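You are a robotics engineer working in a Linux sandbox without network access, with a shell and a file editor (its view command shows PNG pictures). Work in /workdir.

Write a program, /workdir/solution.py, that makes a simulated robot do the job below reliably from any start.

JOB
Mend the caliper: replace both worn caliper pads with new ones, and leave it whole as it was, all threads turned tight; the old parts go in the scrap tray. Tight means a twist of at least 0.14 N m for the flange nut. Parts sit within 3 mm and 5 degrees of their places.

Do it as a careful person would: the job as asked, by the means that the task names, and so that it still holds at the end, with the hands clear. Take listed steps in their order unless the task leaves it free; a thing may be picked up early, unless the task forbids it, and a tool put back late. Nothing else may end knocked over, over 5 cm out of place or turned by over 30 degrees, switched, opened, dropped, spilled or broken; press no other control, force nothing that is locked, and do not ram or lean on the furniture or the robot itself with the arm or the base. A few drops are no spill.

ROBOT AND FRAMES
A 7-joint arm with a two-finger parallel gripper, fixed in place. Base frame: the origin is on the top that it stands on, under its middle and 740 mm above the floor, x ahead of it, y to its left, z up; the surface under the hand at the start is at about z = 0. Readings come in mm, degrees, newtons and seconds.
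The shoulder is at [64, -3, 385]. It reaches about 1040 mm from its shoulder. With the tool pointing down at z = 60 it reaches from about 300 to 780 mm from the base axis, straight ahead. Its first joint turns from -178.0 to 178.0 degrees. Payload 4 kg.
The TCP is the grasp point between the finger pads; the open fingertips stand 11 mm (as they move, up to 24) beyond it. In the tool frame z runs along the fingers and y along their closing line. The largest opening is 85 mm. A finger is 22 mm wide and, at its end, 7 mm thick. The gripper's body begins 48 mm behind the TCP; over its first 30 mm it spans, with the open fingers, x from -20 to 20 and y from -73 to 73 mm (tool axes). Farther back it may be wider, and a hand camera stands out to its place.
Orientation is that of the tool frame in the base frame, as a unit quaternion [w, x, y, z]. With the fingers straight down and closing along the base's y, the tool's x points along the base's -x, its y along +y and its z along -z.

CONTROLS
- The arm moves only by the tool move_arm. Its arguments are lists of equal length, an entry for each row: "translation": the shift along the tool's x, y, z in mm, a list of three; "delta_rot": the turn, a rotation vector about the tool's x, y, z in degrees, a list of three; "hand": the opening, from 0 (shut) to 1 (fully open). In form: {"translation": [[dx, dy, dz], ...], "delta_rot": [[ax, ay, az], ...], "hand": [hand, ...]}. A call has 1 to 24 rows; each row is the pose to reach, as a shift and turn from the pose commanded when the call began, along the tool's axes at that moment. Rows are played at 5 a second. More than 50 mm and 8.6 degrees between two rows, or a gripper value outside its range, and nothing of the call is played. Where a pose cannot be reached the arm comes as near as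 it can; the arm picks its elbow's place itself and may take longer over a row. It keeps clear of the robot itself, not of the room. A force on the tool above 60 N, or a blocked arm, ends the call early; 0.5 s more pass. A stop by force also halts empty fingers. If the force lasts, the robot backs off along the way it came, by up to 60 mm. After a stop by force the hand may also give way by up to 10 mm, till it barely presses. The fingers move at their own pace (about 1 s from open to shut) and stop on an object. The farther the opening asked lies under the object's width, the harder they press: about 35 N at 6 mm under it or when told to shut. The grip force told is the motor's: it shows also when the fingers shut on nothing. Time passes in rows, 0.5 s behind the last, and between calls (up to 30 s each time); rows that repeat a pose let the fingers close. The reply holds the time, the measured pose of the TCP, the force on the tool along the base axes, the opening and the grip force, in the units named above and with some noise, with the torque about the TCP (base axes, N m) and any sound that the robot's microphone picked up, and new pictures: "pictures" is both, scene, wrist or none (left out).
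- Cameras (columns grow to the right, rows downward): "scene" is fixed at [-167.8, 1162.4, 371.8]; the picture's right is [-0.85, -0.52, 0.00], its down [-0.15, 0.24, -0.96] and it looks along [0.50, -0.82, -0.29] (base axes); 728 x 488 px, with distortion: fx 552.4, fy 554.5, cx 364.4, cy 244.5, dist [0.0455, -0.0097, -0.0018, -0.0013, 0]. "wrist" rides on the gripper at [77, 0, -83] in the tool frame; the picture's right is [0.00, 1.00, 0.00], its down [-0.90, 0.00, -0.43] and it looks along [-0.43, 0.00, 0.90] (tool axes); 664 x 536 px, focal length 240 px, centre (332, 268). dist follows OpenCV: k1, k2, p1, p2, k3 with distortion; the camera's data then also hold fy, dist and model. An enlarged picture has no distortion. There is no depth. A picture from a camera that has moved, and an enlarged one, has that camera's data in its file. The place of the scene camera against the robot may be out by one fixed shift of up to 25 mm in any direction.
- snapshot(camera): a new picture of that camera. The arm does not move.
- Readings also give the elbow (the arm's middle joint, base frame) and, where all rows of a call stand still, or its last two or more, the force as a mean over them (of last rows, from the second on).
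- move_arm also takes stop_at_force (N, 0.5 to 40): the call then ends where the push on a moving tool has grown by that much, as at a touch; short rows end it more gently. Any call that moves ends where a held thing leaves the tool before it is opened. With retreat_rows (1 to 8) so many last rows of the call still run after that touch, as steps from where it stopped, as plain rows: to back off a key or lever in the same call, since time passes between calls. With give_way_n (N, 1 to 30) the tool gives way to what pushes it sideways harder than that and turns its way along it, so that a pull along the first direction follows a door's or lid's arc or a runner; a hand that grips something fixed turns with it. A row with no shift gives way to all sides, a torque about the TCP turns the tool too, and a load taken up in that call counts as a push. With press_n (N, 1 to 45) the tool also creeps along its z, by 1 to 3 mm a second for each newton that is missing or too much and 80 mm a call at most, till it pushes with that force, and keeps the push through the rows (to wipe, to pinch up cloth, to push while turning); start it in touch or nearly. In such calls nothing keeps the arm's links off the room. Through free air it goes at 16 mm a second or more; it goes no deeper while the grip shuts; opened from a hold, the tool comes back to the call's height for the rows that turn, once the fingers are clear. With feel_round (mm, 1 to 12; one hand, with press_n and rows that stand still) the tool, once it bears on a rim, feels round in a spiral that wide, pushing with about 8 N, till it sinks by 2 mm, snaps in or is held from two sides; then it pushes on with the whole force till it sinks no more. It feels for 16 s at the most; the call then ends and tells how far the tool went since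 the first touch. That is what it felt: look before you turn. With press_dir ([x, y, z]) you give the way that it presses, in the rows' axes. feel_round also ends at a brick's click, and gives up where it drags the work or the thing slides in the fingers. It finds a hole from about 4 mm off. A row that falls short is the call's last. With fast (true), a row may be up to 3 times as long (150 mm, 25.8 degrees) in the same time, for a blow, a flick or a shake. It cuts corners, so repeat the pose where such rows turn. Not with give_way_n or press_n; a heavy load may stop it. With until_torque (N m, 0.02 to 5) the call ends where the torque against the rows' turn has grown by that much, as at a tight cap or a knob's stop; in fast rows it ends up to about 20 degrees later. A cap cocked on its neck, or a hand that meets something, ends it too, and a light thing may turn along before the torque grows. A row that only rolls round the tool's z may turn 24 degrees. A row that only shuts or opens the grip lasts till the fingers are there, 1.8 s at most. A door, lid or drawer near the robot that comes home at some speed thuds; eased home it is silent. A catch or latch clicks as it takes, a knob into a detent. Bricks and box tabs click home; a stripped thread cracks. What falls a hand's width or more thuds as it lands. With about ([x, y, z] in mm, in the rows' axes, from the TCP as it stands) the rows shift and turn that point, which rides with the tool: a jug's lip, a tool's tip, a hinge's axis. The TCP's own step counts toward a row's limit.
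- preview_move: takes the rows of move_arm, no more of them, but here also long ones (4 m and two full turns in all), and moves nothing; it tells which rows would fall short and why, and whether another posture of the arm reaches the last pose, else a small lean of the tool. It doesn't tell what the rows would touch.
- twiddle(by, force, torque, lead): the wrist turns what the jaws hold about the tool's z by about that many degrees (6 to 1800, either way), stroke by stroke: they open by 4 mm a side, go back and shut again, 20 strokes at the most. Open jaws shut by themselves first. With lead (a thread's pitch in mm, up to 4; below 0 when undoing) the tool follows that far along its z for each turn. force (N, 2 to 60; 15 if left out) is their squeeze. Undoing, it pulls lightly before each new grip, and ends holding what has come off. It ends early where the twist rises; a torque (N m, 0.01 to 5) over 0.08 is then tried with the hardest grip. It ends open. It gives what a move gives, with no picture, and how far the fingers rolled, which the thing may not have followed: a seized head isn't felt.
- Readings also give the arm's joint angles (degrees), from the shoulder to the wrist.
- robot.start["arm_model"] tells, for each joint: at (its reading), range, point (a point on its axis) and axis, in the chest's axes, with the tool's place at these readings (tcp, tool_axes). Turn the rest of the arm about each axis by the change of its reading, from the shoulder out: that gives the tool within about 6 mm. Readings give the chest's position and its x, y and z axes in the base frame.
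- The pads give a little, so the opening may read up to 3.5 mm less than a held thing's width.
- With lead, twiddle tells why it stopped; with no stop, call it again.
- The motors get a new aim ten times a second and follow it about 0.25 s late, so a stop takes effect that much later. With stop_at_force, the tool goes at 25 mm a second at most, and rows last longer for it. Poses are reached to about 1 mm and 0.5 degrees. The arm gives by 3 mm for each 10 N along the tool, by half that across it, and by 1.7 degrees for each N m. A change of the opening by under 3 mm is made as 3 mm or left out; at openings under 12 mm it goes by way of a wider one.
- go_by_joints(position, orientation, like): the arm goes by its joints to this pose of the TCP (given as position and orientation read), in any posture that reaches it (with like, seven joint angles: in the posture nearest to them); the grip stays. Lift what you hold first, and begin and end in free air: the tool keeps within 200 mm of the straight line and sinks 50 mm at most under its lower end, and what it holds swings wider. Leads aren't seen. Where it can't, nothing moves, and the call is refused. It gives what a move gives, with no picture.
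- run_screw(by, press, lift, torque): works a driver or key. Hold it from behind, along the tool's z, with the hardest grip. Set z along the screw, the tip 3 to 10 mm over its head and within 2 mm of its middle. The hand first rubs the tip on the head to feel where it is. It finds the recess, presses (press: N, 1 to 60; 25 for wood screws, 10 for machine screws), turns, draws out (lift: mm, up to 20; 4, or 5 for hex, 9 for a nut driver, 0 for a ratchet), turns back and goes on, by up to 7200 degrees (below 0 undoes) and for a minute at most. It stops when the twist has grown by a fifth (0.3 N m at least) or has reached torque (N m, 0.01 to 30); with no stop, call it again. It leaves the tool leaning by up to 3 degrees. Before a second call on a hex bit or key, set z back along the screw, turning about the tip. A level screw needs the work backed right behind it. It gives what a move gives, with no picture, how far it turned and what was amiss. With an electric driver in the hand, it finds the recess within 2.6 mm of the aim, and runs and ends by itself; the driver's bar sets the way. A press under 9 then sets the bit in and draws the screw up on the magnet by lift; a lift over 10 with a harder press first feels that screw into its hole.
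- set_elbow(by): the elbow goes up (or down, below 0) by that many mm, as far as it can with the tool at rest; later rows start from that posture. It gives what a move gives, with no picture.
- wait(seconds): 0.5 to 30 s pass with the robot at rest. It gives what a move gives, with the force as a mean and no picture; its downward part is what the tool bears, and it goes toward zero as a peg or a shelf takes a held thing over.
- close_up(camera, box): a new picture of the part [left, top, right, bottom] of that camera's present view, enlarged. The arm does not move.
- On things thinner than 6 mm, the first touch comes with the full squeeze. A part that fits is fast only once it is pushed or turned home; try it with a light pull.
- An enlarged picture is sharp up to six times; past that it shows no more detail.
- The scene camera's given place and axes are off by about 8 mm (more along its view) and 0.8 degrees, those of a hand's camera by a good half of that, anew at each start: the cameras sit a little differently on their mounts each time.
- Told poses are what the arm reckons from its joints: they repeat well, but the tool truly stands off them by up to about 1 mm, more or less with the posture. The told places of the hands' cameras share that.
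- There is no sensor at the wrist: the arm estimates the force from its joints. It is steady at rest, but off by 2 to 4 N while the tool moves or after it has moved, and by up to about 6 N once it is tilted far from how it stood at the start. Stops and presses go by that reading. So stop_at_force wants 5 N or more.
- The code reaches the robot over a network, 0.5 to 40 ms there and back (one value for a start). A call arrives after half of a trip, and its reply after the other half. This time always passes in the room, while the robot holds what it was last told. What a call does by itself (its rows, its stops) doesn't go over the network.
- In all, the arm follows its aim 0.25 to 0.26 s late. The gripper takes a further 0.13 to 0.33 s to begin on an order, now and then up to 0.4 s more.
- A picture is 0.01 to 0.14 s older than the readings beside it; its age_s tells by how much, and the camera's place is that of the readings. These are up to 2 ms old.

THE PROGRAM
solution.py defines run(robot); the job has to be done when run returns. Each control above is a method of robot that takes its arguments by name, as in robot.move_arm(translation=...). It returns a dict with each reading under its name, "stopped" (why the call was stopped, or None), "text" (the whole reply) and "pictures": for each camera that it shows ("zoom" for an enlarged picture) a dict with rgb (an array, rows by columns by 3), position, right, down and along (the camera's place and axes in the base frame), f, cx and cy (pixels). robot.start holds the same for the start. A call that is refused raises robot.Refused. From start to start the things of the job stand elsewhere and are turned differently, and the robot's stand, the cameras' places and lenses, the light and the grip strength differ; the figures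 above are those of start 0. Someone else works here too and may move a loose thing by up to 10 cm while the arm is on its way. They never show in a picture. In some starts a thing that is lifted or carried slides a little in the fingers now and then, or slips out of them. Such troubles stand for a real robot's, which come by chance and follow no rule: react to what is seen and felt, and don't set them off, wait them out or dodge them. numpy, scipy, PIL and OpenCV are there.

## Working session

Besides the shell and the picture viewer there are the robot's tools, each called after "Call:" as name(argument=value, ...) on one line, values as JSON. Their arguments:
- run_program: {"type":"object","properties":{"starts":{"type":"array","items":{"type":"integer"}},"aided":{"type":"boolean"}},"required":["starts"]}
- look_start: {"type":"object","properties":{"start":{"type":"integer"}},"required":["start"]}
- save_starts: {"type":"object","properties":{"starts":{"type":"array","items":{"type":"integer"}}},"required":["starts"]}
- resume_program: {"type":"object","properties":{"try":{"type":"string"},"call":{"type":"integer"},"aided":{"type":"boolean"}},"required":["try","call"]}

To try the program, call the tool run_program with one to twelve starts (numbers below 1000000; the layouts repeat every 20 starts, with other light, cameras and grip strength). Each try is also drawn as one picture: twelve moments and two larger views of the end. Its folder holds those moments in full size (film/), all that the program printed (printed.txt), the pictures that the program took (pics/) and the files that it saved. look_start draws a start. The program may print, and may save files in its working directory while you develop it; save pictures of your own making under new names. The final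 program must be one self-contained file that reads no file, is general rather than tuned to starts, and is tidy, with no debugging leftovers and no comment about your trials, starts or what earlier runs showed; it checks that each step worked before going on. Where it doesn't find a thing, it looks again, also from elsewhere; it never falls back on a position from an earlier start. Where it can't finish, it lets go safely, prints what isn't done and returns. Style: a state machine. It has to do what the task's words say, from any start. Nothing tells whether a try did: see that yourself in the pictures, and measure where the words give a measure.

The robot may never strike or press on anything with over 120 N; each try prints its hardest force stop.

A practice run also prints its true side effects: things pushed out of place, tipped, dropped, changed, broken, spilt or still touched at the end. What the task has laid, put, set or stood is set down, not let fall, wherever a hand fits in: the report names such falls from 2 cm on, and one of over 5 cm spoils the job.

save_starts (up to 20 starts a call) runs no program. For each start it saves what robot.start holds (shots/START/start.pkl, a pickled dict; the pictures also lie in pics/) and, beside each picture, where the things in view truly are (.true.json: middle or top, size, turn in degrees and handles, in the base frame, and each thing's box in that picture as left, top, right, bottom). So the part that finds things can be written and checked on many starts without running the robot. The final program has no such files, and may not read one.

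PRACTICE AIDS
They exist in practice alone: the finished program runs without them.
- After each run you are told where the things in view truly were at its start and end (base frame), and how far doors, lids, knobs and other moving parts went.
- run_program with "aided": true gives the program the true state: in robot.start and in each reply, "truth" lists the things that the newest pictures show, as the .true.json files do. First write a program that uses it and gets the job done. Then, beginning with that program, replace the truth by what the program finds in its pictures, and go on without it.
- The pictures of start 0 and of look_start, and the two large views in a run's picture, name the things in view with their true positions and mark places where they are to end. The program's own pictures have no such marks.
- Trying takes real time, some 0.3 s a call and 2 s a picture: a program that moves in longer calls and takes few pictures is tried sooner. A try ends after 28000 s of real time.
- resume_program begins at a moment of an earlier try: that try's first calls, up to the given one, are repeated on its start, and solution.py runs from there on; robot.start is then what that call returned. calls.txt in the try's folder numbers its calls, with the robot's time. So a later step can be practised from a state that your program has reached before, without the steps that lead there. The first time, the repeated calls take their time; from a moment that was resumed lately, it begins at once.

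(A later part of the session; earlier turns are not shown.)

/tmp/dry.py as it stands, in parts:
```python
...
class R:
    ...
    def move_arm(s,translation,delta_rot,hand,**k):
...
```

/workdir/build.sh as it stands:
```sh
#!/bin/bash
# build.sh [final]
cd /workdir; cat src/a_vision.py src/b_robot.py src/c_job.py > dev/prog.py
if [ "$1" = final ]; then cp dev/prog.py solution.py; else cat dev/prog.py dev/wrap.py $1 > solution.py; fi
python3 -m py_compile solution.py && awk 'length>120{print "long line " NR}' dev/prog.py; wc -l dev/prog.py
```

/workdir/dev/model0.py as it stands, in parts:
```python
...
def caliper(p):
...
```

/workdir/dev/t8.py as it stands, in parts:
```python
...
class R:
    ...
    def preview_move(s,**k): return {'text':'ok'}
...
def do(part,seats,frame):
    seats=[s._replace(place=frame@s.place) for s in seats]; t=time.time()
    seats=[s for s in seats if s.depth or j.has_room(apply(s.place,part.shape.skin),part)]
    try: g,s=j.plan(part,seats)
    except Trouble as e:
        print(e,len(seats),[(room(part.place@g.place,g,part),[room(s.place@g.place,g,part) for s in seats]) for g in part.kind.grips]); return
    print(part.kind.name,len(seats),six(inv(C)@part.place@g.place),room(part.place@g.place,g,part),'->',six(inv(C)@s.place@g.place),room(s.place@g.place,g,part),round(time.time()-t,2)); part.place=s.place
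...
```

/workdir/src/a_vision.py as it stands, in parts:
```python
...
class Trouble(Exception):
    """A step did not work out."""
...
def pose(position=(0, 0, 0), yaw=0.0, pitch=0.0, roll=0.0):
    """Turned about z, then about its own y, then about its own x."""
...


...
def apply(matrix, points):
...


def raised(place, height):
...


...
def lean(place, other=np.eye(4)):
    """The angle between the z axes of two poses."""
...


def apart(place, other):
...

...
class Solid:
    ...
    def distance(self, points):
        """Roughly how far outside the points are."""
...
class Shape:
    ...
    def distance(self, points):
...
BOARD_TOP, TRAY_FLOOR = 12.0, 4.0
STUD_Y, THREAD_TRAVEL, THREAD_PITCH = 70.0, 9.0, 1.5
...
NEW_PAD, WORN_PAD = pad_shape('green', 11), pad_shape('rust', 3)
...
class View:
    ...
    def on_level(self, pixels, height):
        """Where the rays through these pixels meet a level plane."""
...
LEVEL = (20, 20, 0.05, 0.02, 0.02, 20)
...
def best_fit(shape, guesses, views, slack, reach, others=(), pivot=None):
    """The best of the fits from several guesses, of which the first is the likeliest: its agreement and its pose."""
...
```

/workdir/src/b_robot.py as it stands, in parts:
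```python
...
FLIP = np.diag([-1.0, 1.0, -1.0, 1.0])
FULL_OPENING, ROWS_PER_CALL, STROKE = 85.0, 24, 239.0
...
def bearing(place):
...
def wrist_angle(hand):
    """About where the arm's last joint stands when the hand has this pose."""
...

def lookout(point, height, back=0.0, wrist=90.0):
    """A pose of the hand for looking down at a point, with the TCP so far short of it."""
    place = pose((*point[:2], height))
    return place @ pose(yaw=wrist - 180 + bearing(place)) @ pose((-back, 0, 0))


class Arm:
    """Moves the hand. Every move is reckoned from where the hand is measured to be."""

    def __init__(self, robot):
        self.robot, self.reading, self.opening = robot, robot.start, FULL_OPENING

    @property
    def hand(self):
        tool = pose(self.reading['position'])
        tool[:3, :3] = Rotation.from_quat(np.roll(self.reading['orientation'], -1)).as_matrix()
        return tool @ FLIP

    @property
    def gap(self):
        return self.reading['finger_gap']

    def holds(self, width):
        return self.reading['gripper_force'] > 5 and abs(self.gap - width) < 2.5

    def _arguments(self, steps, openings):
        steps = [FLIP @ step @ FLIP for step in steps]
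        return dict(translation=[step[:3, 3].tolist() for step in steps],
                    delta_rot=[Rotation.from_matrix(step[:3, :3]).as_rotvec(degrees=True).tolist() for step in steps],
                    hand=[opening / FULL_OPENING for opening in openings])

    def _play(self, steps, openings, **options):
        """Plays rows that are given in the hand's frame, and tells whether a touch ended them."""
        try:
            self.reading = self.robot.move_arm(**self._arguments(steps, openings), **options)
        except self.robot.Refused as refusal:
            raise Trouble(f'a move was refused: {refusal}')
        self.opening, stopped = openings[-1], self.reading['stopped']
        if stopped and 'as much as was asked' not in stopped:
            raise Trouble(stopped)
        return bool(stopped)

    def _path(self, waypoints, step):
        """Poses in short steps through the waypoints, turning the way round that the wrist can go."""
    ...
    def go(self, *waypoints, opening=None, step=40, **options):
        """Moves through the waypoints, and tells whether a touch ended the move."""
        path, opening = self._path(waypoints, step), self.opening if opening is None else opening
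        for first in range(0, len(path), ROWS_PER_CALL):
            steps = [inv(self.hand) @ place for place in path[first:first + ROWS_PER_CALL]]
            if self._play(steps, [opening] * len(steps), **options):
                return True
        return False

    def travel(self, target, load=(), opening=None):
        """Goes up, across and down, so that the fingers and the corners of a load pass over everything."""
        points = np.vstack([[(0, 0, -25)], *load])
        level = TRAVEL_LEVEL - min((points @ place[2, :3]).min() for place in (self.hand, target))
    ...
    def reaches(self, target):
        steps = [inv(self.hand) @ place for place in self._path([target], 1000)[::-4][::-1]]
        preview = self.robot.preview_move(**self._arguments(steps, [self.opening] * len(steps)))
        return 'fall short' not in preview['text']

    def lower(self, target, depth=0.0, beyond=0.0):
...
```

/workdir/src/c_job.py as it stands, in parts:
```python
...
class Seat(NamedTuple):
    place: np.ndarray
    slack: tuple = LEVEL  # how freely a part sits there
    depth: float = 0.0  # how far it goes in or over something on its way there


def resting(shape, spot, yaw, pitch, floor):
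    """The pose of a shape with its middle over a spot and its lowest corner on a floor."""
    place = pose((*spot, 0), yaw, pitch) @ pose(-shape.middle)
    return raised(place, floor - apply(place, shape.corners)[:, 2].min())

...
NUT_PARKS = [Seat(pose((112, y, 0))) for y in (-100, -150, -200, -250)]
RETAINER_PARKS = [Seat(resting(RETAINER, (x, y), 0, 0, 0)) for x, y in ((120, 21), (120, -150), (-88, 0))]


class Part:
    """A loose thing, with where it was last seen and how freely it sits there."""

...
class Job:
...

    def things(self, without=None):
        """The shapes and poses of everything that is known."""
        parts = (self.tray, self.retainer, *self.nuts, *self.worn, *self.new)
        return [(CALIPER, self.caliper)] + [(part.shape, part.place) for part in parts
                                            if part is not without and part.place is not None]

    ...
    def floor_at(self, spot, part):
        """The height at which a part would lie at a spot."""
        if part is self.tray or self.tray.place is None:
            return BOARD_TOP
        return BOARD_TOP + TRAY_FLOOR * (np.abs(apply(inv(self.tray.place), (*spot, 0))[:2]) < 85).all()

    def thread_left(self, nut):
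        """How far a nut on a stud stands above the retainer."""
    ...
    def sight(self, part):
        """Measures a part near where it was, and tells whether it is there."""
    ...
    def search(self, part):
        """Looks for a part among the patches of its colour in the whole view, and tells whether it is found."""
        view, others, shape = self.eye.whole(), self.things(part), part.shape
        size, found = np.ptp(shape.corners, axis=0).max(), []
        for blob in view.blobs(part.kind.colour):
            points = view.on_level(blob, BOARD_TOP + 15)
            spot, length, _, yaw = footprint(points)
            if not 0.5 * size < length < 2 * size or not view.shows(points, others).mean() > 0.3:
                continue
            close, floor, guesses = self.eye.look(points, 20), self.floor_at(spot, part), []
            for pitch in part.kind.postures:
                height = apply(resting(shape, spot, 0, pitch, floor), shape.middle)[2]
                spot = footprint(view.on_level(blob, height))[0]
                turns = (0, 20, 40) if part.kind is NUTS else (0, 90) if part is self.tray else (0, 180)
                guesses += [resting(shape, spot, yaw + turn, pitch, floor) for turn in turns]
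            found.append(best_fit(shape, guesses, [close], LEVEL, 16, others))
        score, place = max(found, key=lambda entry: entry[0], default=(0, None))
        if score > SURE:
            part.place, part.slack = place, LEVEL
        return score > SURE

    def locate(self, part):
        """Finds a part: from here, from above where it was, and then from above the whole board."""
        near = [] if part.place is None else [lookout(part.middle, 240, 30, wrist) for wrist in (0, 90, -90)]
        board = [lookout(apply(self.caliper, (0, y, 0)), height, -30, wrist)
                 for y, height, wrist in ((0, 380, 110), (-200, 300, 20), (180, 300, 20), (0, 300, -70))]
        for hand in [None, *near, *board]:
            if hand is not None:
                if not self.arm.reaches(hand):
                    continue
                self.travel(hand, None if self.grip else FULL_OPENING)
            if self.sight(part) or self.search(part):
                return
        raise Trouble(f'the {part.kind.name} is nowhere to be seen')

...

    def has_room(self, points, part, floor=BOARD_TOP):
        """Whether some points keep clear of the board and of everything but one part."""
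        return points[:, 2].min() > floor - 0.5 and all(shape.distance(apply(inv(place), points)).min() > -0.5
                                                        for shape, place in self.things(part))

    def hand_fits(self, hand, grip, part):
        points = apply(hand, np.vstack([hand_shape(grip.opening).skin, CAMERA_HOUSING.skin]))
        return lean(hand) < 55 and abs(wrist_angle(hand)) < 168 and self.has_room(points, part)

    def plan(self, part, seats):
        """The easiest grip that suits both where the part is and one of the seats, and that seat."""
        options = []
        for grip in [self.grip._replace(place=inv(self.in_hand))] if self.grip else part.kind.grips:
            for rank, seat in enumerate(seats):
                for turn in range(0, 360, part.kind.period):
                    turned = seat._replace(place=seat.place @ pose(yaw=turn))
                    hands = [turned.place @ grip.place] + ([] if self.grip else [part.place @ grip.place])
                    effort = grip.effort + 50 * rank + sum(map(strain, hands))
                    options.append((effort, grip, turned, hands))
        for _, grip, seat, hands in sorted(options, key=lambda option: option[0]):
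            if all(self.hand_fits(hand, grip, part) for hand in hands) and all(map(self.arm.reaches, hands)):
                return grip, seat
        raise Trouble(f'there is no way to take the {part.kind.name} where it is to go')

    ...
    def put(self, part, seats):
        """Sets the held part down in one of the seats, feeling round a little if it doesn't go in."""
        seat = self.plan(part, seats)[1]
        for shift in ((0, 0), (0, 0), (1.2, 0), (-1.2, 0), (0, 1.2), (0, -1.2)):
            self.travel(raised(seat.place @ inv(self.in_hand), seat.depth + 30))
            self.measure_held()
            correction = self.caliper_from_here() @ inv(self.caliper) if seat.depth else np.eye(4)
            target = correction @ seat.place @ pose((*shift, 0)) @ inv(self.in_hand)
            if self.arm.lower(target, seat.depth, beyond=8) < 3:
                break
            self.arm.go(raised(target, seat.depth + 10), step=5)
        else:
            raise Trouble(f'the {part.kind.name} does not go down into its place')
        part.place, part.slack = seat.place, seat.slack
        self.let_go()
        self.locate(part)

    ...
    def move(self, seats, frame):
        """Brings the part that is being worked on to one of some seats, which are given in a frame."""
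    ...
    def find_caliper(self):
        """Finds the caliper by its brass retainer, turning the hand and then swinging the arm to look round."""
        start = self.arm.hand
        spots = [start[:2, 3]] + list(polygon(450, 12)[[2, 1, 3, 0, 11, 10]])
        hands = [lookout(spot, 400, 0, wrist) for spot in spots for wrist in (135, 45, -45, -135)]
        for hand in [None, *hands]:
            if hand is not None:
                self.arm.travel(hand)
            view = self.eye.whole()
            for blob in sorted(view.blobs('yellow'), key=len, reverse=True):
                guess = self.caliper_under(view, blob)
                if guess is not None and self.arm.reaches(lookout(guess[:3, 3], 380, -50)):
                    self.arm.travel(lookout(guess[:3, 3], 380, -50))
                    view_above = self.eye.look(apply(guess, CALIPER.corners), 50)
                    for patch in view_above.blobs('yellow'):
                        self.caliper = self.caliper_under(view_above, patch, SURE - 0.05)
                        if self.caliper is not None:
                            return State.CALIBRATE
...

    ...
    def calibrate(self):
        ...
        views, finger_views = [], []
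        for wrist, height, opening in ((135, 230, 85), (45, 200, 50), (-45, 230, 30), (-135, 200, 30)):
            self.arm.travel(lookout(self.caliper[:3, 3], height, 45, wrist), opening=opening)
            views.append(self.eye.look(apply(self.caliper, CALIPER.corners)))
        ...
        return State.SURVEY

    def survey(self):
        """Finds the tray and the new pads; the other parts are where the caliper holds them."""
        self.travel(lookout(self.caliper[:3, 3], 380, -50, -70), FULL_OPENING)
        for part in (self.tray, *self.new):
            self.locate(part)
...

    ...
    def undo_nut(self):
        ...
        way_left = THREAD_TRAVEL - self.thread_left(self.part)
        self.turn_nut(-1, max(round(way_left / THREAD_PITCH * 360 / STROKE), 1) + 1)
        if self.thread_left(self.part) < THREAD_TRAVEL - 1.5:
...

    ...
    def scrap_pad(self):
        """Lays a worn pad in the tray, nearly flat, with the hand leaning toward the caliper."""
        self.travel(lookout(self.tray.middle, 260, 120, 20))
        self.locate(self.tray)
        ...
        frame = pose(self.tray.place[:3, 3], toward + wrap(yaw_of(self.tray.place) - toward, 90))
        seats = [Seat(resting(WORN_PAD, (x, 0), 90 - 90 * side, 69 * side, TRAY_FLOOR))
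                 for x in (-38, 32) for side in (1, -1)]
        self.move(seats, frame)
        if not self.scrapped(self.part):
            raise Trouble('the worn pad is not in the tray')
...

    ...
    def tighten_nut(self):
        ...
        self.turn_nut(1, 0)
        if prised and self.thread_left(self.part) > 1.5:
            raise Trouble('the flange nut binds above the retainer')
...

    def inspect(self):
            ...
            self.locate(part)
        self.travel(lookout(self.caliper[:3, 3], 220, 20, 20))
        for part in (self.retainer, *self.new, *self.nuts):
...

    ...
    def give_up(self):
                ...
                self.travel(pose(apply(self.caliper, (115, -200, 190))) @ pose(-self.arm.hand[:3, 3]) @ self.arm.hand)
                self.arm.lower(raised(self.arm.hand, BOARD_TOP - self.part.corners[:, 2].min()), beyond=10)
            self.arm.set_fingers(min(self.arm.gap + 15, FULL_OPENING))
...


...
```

```bash
cd /workdir; cat > lg.sh <<'E'
#!/bin/bash
sed -E 's/ +/ /g; s/\[ /[/g; s/ \]/]/g; s/\. / /g; s/\.\]/]/g; s/-0([] ])/0\1/g' /workdir/runs/$1/log.txt | cut -c1-170
E
chmod +x lg.sh; ./lg.sh 013_start2 | head -32 | tail -26; echo; ./lg.sh 013_start8 | grep -A50 "== SCRAP" | head -64
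```

```text
19 fit tray pic 11 0.42 [0.6 248.3 1.2 0 0 0] err [0.6 -2.1 0] tilt 0
19 fit tray pic 12 0.18 [-716.6 35.1 1.2 89.8 0 0] err [-716.7 -215.1 0] tilt 0 <<<<
19 fit new pic 14 0.69 [30.1 -229.6 1.2 0 0 0] err [-0.5 0 0] tilt 0
19 fit new pic 15 0.54 [-44.7 -229.6 1.2 -0.1 0 0] err [-0.4 0 0] tilt 0
19 fit new pic 17 0.54 [-44.7 -229.6 1.2 -0.1 0 0] err [-0.3 0 0] tilt 0
19 == UNDO_NUT
23 fit nut pic 18 0.74 [-0.1 -70 88 -0.3 0 0] err [-0.2 -0.5 0.2] tilt 0
27 lower short -0.1 lateral [-0.2 -0.4] hand [-0.3 -70.5 114.7 119.6 0.3 0] F [-0.5, 0.7, 0.5]
103 fit nut pic 19 0.73 [0.1 -70 96.5 -0.7 0 0] err [0 -0.4 -0.3] tilt 0
103 == PARK_NUT
103 !! PARK_NUT: there is no way to take the flange nut where it is to go
103 == RECOVER
105 fingers 42.0 42.0 0.2
107 fit nut pic 20 0.70 [0.1 -70 96.7 -1.5 0 0] err [0.1 -0.4 -0.2] tilt 0
107 == UNDO_NUT
108 fit nut pic 21 0.73 [0.1 -70 96.8 -1.6 0 0] err [0 -0.4 -0.1] tilt 0
112 lower short 0.4 lateral [0.9 0.2] hand [1 -69.8 124 118.2 -0.2 0.1] F [1.0, -0.9, 0.5]
129 fit nut pic 22 0.74 [0.2 -70 95.9 -2.2 0 0] err [-0.9 -0.4 -0.9] tilt 0
129 == PARK_NUT
129 !! PARK_NUT: there is no way to take the flange nut where it is to go
129 == RECOVER
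131 fingers 42.0 42.0 0.1
132 fit nut pic 23 0.69 [0.4 -69.9 95.4 -1.7 0 0] err [-0.7 -0.3 -1.4] tilt 0
132 == UNDO_NUT
134 fit nut pic 24 0.74 [0.4 -69.9 96.1 -2.6 0 0] err [-0.7 -0.4 -0.7] tilt 0
137 lower short -0.1 lateral [-0.1 -0.4] hand [0.3 -70.4 122.8 117.6 -0.2 -0.4] F [0.9, 0.5, -0.4]

288 == SCRAP_PAD
291 fit tray pic 30 0.49 [-0.5 250.5 -0.1 -179.9 0 0] err [1.6 1.1 0] tilt 0
296 fit worn pic 31 0.49 [-20.5 0.5 28.1 -0.1 0 0.1] err [0.9 1.2 0.3] tilt 0
301 lower short -0.2 lateral [0.2 0.6] hand [-27.9 1 100.5 -0.4 -41.7 0.1] F [-1.8, -3.9, 0.4]
302 fingers 0 28.1 20.7
313 fit worn pic 32 0.45 in hand [-42.2 0.1 -59.4 0.1 41.3 0.2] err [0.6 0.8 0.3] tilt 68
318 lower short -8.3 lateral [0.2 -0.3] hand [-0.4 254.6 33.3 -90.1 27.7 -0.4] F [0.6, 1.2, -0.2]
319 fingers 41.0 40.9 0.0
322 fit worn pic 33 0.25 [-1.3 322.2 8.7 -90.3 69 0] err [-0.1 1.5 11.2] tilt 90 <<<<
322 fit worn pic 35 0.56 [-0.8 321.8 9.4 17.2 90 107.4] err [0.5 -0.5 0] tilt 90
322 == SCRAP_PAD
326 fit tray pic 36 0.57 [-2.1 250.2 -0.1 179.7 0 0] err [0.1 0.9 0] tilt 0
326 unreachable [12.7 0 100.5 0 -42 0]
326 unreachable [28.1 0 100.5 180 -42 0]
326 !! SCRAP_PAD: there is no way to take the worn pad where it is to go
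326 == RECOVER
328 fingers 52.9 52.8 0.0
329 fit worn pic 37 0.00 [20.4 0 28 180 0 0] err [0.7 0.5 0.1] tilt 0
329 fit worn pic 39 0.00 [44.8 292 9.4 24.9 90 -23.4] err [68.2 26.9 0] tilt 90 <<<<
329 fit worn pic 40 0.69 [-1.1 322.8 6.4 -155.2 -90 -115.1] err [0.1 0.5 0] tilt 90
329 == FIT_PAD
335 fit new pic 41 0.63 [31.4 -230.2 -0.1 0.1 0 0] err [1.5 0.2 0] tilt 0
339 lower short -0.0 lateral [0.4 0.2] hand [31.8 -230.1 72.8 -90 -0.1 0.1] F [0.8, 0.8, 1.4]
341 fingers 0 4.9 19.5
346 fit new pic 42 0.63 in hand [-0.3 -0.1 -72.7 89.8 0.1 0.3] err [1.3 0.3 -0.1] tilt 0
346 caliper [-0.3 0.3 0.1 0 0 0]
354 lower short -0.0 lateral [0.4 0.2] hand [-20.3 0.5 100.7 -89.4 -0.1 -0.1] F [0.5, 0.2, -3.2]
355 fingers 18.0 18.0 0.0
357 fit new pic 44 0.68 [-20.5 0.2 27.5 0.3 0 0] err [0.8 -0.1 -0.3] tilt 0
357 == FIT_PAD
364 fit new pic 45 0.69 [-44.2 -231.1 -0.1 0 0 0] err [0.9 -0.3 0] tilt 0
364 unreachable [20.4 0 100.9 -90 0 0]
364 unreachable [-44.2 -231.1 72.8 -90 0 0]
364 unreachable [-51.9 -231.1 72.4 0 -42 0]
364 unreachable [12.7 0 100.5 0 -42 0]
364 !! FIT_PAD: there is no way to take the new pad where it is to go
364 == RECOVER
366 fingers 30.0 29.9 0.0
368 fit new pic 46 0.70 [-44.2 -230.9 -0.1 0.1 0 0] err [0.9 -0.1 0] tilt 0
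368 == FIT_PAD
368 unreachable [20.4 0 100.9 -90 0 0]
368 unreachable [-44.2 -230.9 72.8 -89.9 0 0]
368 unreachable [-51.9 -230.9 72.4 0.1 -42 0]
368 unreachable [12.7 0 100.5 0 -42 0]
368 !! FIT_PAD: there is no way to take the new pad where it is to go
368 == RECOVER
370 fingers 41.9 42.0 0.0
372 fit new pic 47 0.70 [-44.2 -231 -0.1 0 0 0] err [0.9 -0.1 0] tilt 0
372 == FIT_PAD
372 unreachable [20.4 0 100.9 -90 0 0]
372 unreachable [-44.2 -231 72.8 -90 0 0]
372 unreachable [-51.8 -231 72.4 0 -42 0]
372 unreachable [12.7 0 100.5 0 -42 0]
372 !! FIT_PAD: there is no way to take the new pad where it is to go
372 == RECOVER
374 fingers 54.0 53.9 0.1
376 fit new pic 48 0.70 [-44.2 -230.9 -0.1 0 0 0] err [0.9 0 0] tilt 0
376 == FIT_PAD
376 unreachable [20.4 0 100.9 -90 0 0]
376 unreachable [-44.2 -230.9 72.8 -90 0 0]
376 unreachable [-51.9 -230.9 72.4 0 -42 0]
```

```bash
cd /workdir; python3 - <<'E'
def edit(p,*pairs):
    s=open(p).read()
    for a,b in pairs:
        assert a in s,(p,a)
        s=s.replace(a,b)
    open(p,'w').write(s)
edit('src/b_robot.py',
('''def lookout(point, height, back=0.0, wrist=90.0):
    """A pose of the hand for looking down at a point, with the TCP so far short of it."""
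    place = pose((*point[:2], height))
    return place @ pose(yaw=wrist - 180 + bearing(place)) @ pose((-back, 0, 0))
''','''def lookout(point, height, wrist, aside=50.0):
    """A pose of the hand for looking down at a point, with the TCP so far aside that the camera is over it."""
    place = pose((*point[:2], height))
    return place @ pose(yaw=wrist - 180 + bearing(place)) @ pose((aside, 0, 0))
'''),
('''        self.robot, self.reading, self.opening = robot, robot.start, FULL_OPENING
''','''        self.robot, self.reading, self.opening = robot, robot.start, FULL_OPENING
        model = robot.start['arm_model']
        shoulder, elbow, wrist = np.array(model['point'])[[1, 3, 5]]
        self.shoulder, self.hand_length = shoulder + robot.start['chest position'], norm(wrist - model['tcp'])
        self.length = norm(elbow - shoulder) + norm(wrist - elbow)
'''),
('''        steps = [inv(self.hand) @ place for place in self._path([target], 1000)[::-4][::-1]]
        preview = self.robot.preview_move(**self._arguments(steps, [self.opening] * len(steps)))
        return 'fall short' not in preview['text']
''','''        return 0.36 < norm(apply(target, (0, 0, self.hand_length)) - self.shoulder) / self.length < 0.98
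'''),
('''    def _arguments(self, steps, openings):
        steps = [FLIP @ step @ FLIP for step in steps]
        return dict(translation=[step[:3, 3].tolist() for step in steps],
                    delta_rot=[Rotation.from_matrix(step[:3, :3]).as_rotvec(degrees=True).tolist() for step in steps],
                    hand=[opening / FULL_OPENING for opening in openings])

''',''),
('''        try:
            self.reading = self.robot.move_arm(**self._arguments(steps, openings), **options)
''','''        steps = FLIP @ np.array(steps) @ FLIP
        try:
            self.reading = self.robot.move_arm(
                translation=steps[:, :3, 3].tolist(),
                delta_rot=Rotation.from_matrix(steps[:, :3, :3]).as_rotvec(degrees=True).tolist(),
                hand=[opening / FULL_OPENING for opening in openings], **options)
'''),
('''                return True
        return False

    def travel''','''                return True
        if not options and (apart(self.hand, path[-1]) > 8 or lean(self.hand, path[-1]) > 4):
            raise Trouble('the arm fell short of a pose')
        return False

    def travel'''))
edit('src/c_job.py',
('''    depth: float = 0.0  # how far it goes in or over something on its way there
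''','''    depth: float = 0.0  # how far it goes in or over something on its way there
    tilt: float = 0.0  # about its lower edge while it is lowered

    @property
    def entry(self):
        return self.place @ pose(pitch=self.tilt)
'''),
("hands = [turned.place @ grip.place]","hands = [turned.entry @ grip.place]"),
("raised(seat.place @ inv(self.in_hand), seat.depth + 30)","raised(seat.entry @ inv(self.in_hand), seat.depth + 30)"),
("correction @ seat.place @ pose((*shift, 0))","correction @ seat.entry @ pose((*shift, 0))"),
('''        seats = [Seat(resting(WORN_PAD, (x, 0), 90 - 90 * side, 69 * side, TRAY_FLOOR))
                 for x in (-38, 32) for side in (1, -1)]
        self.move(seats, frame)
''','''        self.move(TRAY_SEATS, frame)
'''),
('''(120, -150), (-88, 0))]
''','''(120, -150), (-88, 0))]
# These are in the tray's frame, turned so that x points toward the caliper.
TRAY_SEATS = [Seat(resting(WORN_PAD, (x, 0), 90 - 90 * side, 90 * side, TRAY_FLOOR), tilt=-21 * side)
              for x in (-38, 34) for side in (1, -1)]
'''),
('''        if part is self.tray or self.tray.place is None:
            return BOARD_TOP
        return BOARD_TOP + TRAY_FLOOR * (np.abs(apply(inv(self.tray.place), (*spot, 0))[:2]) < 85).all()
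''','''        if part is self.tray or self.tray.place is None:
            return self.board
        return self.board + TRAY_FLOOR * (np.abs(apply(inv(self.tray.place), (*spot, 0))[:2]) < 85).all()
'''),
('''    def things(self, without=None):''','''    @property
    def board(self):
        return self.caliper[2, 3]

    def things(self, without=None):'''),
('''        size, found = np.ptp(shape.corners, axis=0).max(), []
''','''        size, found = np.ptp(shape.corners, axis=0).max(), []
        twins = [apply(place, shape.middle) for other, place in others if other is shape]
'''),
('''view.on_level(blob, BOARD_TOP + 15)''','''view.on_level(blob, self.board + 15)'''),
('''            found.append(best_fit(shape, guesses, [close], LEVEL, 16, others))
''','''            score, place = best_fit(shape, guesses, [close], LEVEL, 16, others)
            if all(norm(apply(place, shape.middle) - twin) > 12 for twin in twins):
                found.append((score, place))
'''),
('''        near = [] if part.place is None else [lookout(part.middle, 240, 30, wrist) for wrist in (0, 90, -90)]
        board = [lookout(apply(self.caliper, (0, y, 0)), height, -30, wrist)
                 for y, height, wrist in ((0, 380, 110), (-200, 300, 20), (180, 300, 20), (0, 300, -70))]
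        for hand in [None, *near, *board]:
            if hand is not None:
                if not self.arm.reaches(hand):
                    continue
                self.travel(hand, None if self.grip else FULL_OPENING)
            if self.sight(part) or self.search(part):
                return
''','''        if self.sight(part):
            return
        near = [] if part.place is None else [lookout(part.middle, 240, *how) for how in ((20, 120), (110,), (-70,))]
        board = [lookout(apply(self.caliper, (0, y, 0)), height, wrist)
                 for y, height, wrist in ((0, 380, 110), (-200, 300, 20), (180, 300, 20), (0, 300, -70))]
        for hand in filter(self.arm.reaches, near + board):
            self.travel(hand, None if self.grip else FULL_OPENING)
            if self.sight(part) or self.search(part):
                return
'''),
("""Finds a part: from here, from above where it was, and then from above the whole board.""","""Finds a part: from here, or else from above where it was, or else from above the whole board."""),
('''    def has_room(self, points, part, floor=BOARD_TOP):''','''    def has_room(self, points, part):'''),
('''        return points[:, 2].min() > floor - 0.5 and all(shape.distance(apply(inv(place), points)).min() > -0.5
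                                                        for shape, place in self.things(part))
''','''        room = [shape.distance(apply(inv(place), points)).min() for shape, place in self.things(part)]
        return min(points[:, 2].min() - self.board, *room) > -0.5
'''),
('''        return lean(hand) < 55 and abs(wrist_angle(hand)) < 168 and self.has_room(points, part)
''','''        within_range = lean(hand) < 55 and abs(wrist_angle(hand)) < 168 and self.arm.reaches(hand)
        return within_range and self.has_room(points, part)
'''),
(" for hand in hands) and all(map(self.arm.reaches, hands)):"," for hand in hands):"),
("lookout(spot, 400, 0, wrist)","lookout(spot, 400, wrist, 0)"),
("lookout(guess[:3, 3], 380, -50)","lookout(guess[:3, 3], 380, 110)"),
("lookout(self.caliper[:3, 3], height, 45, wrist)","lookout(self.caliper[:3, 3], height, wrist)"),
('''        self.travel(lookout(self.caliper[:3, 3], 380, -50, -70), FULL_OPENING)
''',''),
("lookout(self.tray.middle, 260, 120, 20)","lookout(self.tray.middle, 240, 20, 130)"),
("lookout(self.caliper[:3, 3], 220, 20, 20)","lookout(self.caliper[:3, 3], 220, 20, 10)"),
("max(round(way_left / THREAD_PITCH * 360 / STROKE), 1) + 1","max(int(way_left / THREAD_PITCH * 360 / STROKE), 0) + 2"),
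("self.thread_left(self.part) > 1.5:","self.thread_left(self.part) > 2.5:"),
("BOARD_TOP - self.part.corners","self.board - self.part.corners"),
("for wrist, height, opening in ((135, 230, 85), (45, 200, 50), (-45, 230, 30), (-135, 200, 30))","for wrist, height, opening in ((-135, 230, 85), (-45, 200, 50), (45, 230, 30), (135, 200, 30))"),
("guess[:3, 3], 380, 110)","guess[:3, 3], 380, -70)"),
)
E
cat > dev/ed.py <<'E'
def edit(p,*pairs):
    s=open(p).read()
    for a,b in pairs:
        assert a in s,(p,a)
        s=s.replace(a,b)
    open(p,'w').write(s)
E
sed -i 's/^for w in j.worn: do(w,.*/for w in j.worn: do(w,TRAY_SEATS,j.tray.place@pose(yaw=-90))/; s/s.place@g.place/s.entry@g.place/g' dev/t8.py; ./build.sh; cd dev; python3 t8.py | sed -n 5,6p; cd ..; ./lg.sh 013_start2 | grep mount;  ./lg.sh 013_start8 | grep mount
```

```text
1187 dev/prog.py
worn pad 4 [-28.1   0.  100.5   0.  -42.    0. ] (76.5, [3.7, 97.8, 111.9, 126.5]) -> [  0.  256.   42.6 -90.   27.    0. ] (17.7, [79.0, 13.7, 107.4, 213.8]) 0.07
worn pad 2 [ 12.7   0.  100.5  -0.  -42.    0. ] (76.5, [4.2, 97.8, 75.3, 94.0]) -> [  0.  184.   39.6 -90.   27.    0. ] (14.7, [28.7, 7.8, 63.6, 164.5]) 0.06
15 mount [-1.8 -0.5 1.6 -0.1 -0.1 -0.1] caliper [274.9 429.6 10.8 0 0 0] white [1.09, 1.0, 0.91]
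17 mount [3.7 -1.4 -12.8 0.4 -0.3 0.2] caliper [275.8 530.6 12.1 -0.3 0 0] white [1.05, 0.99, 0.96]
```

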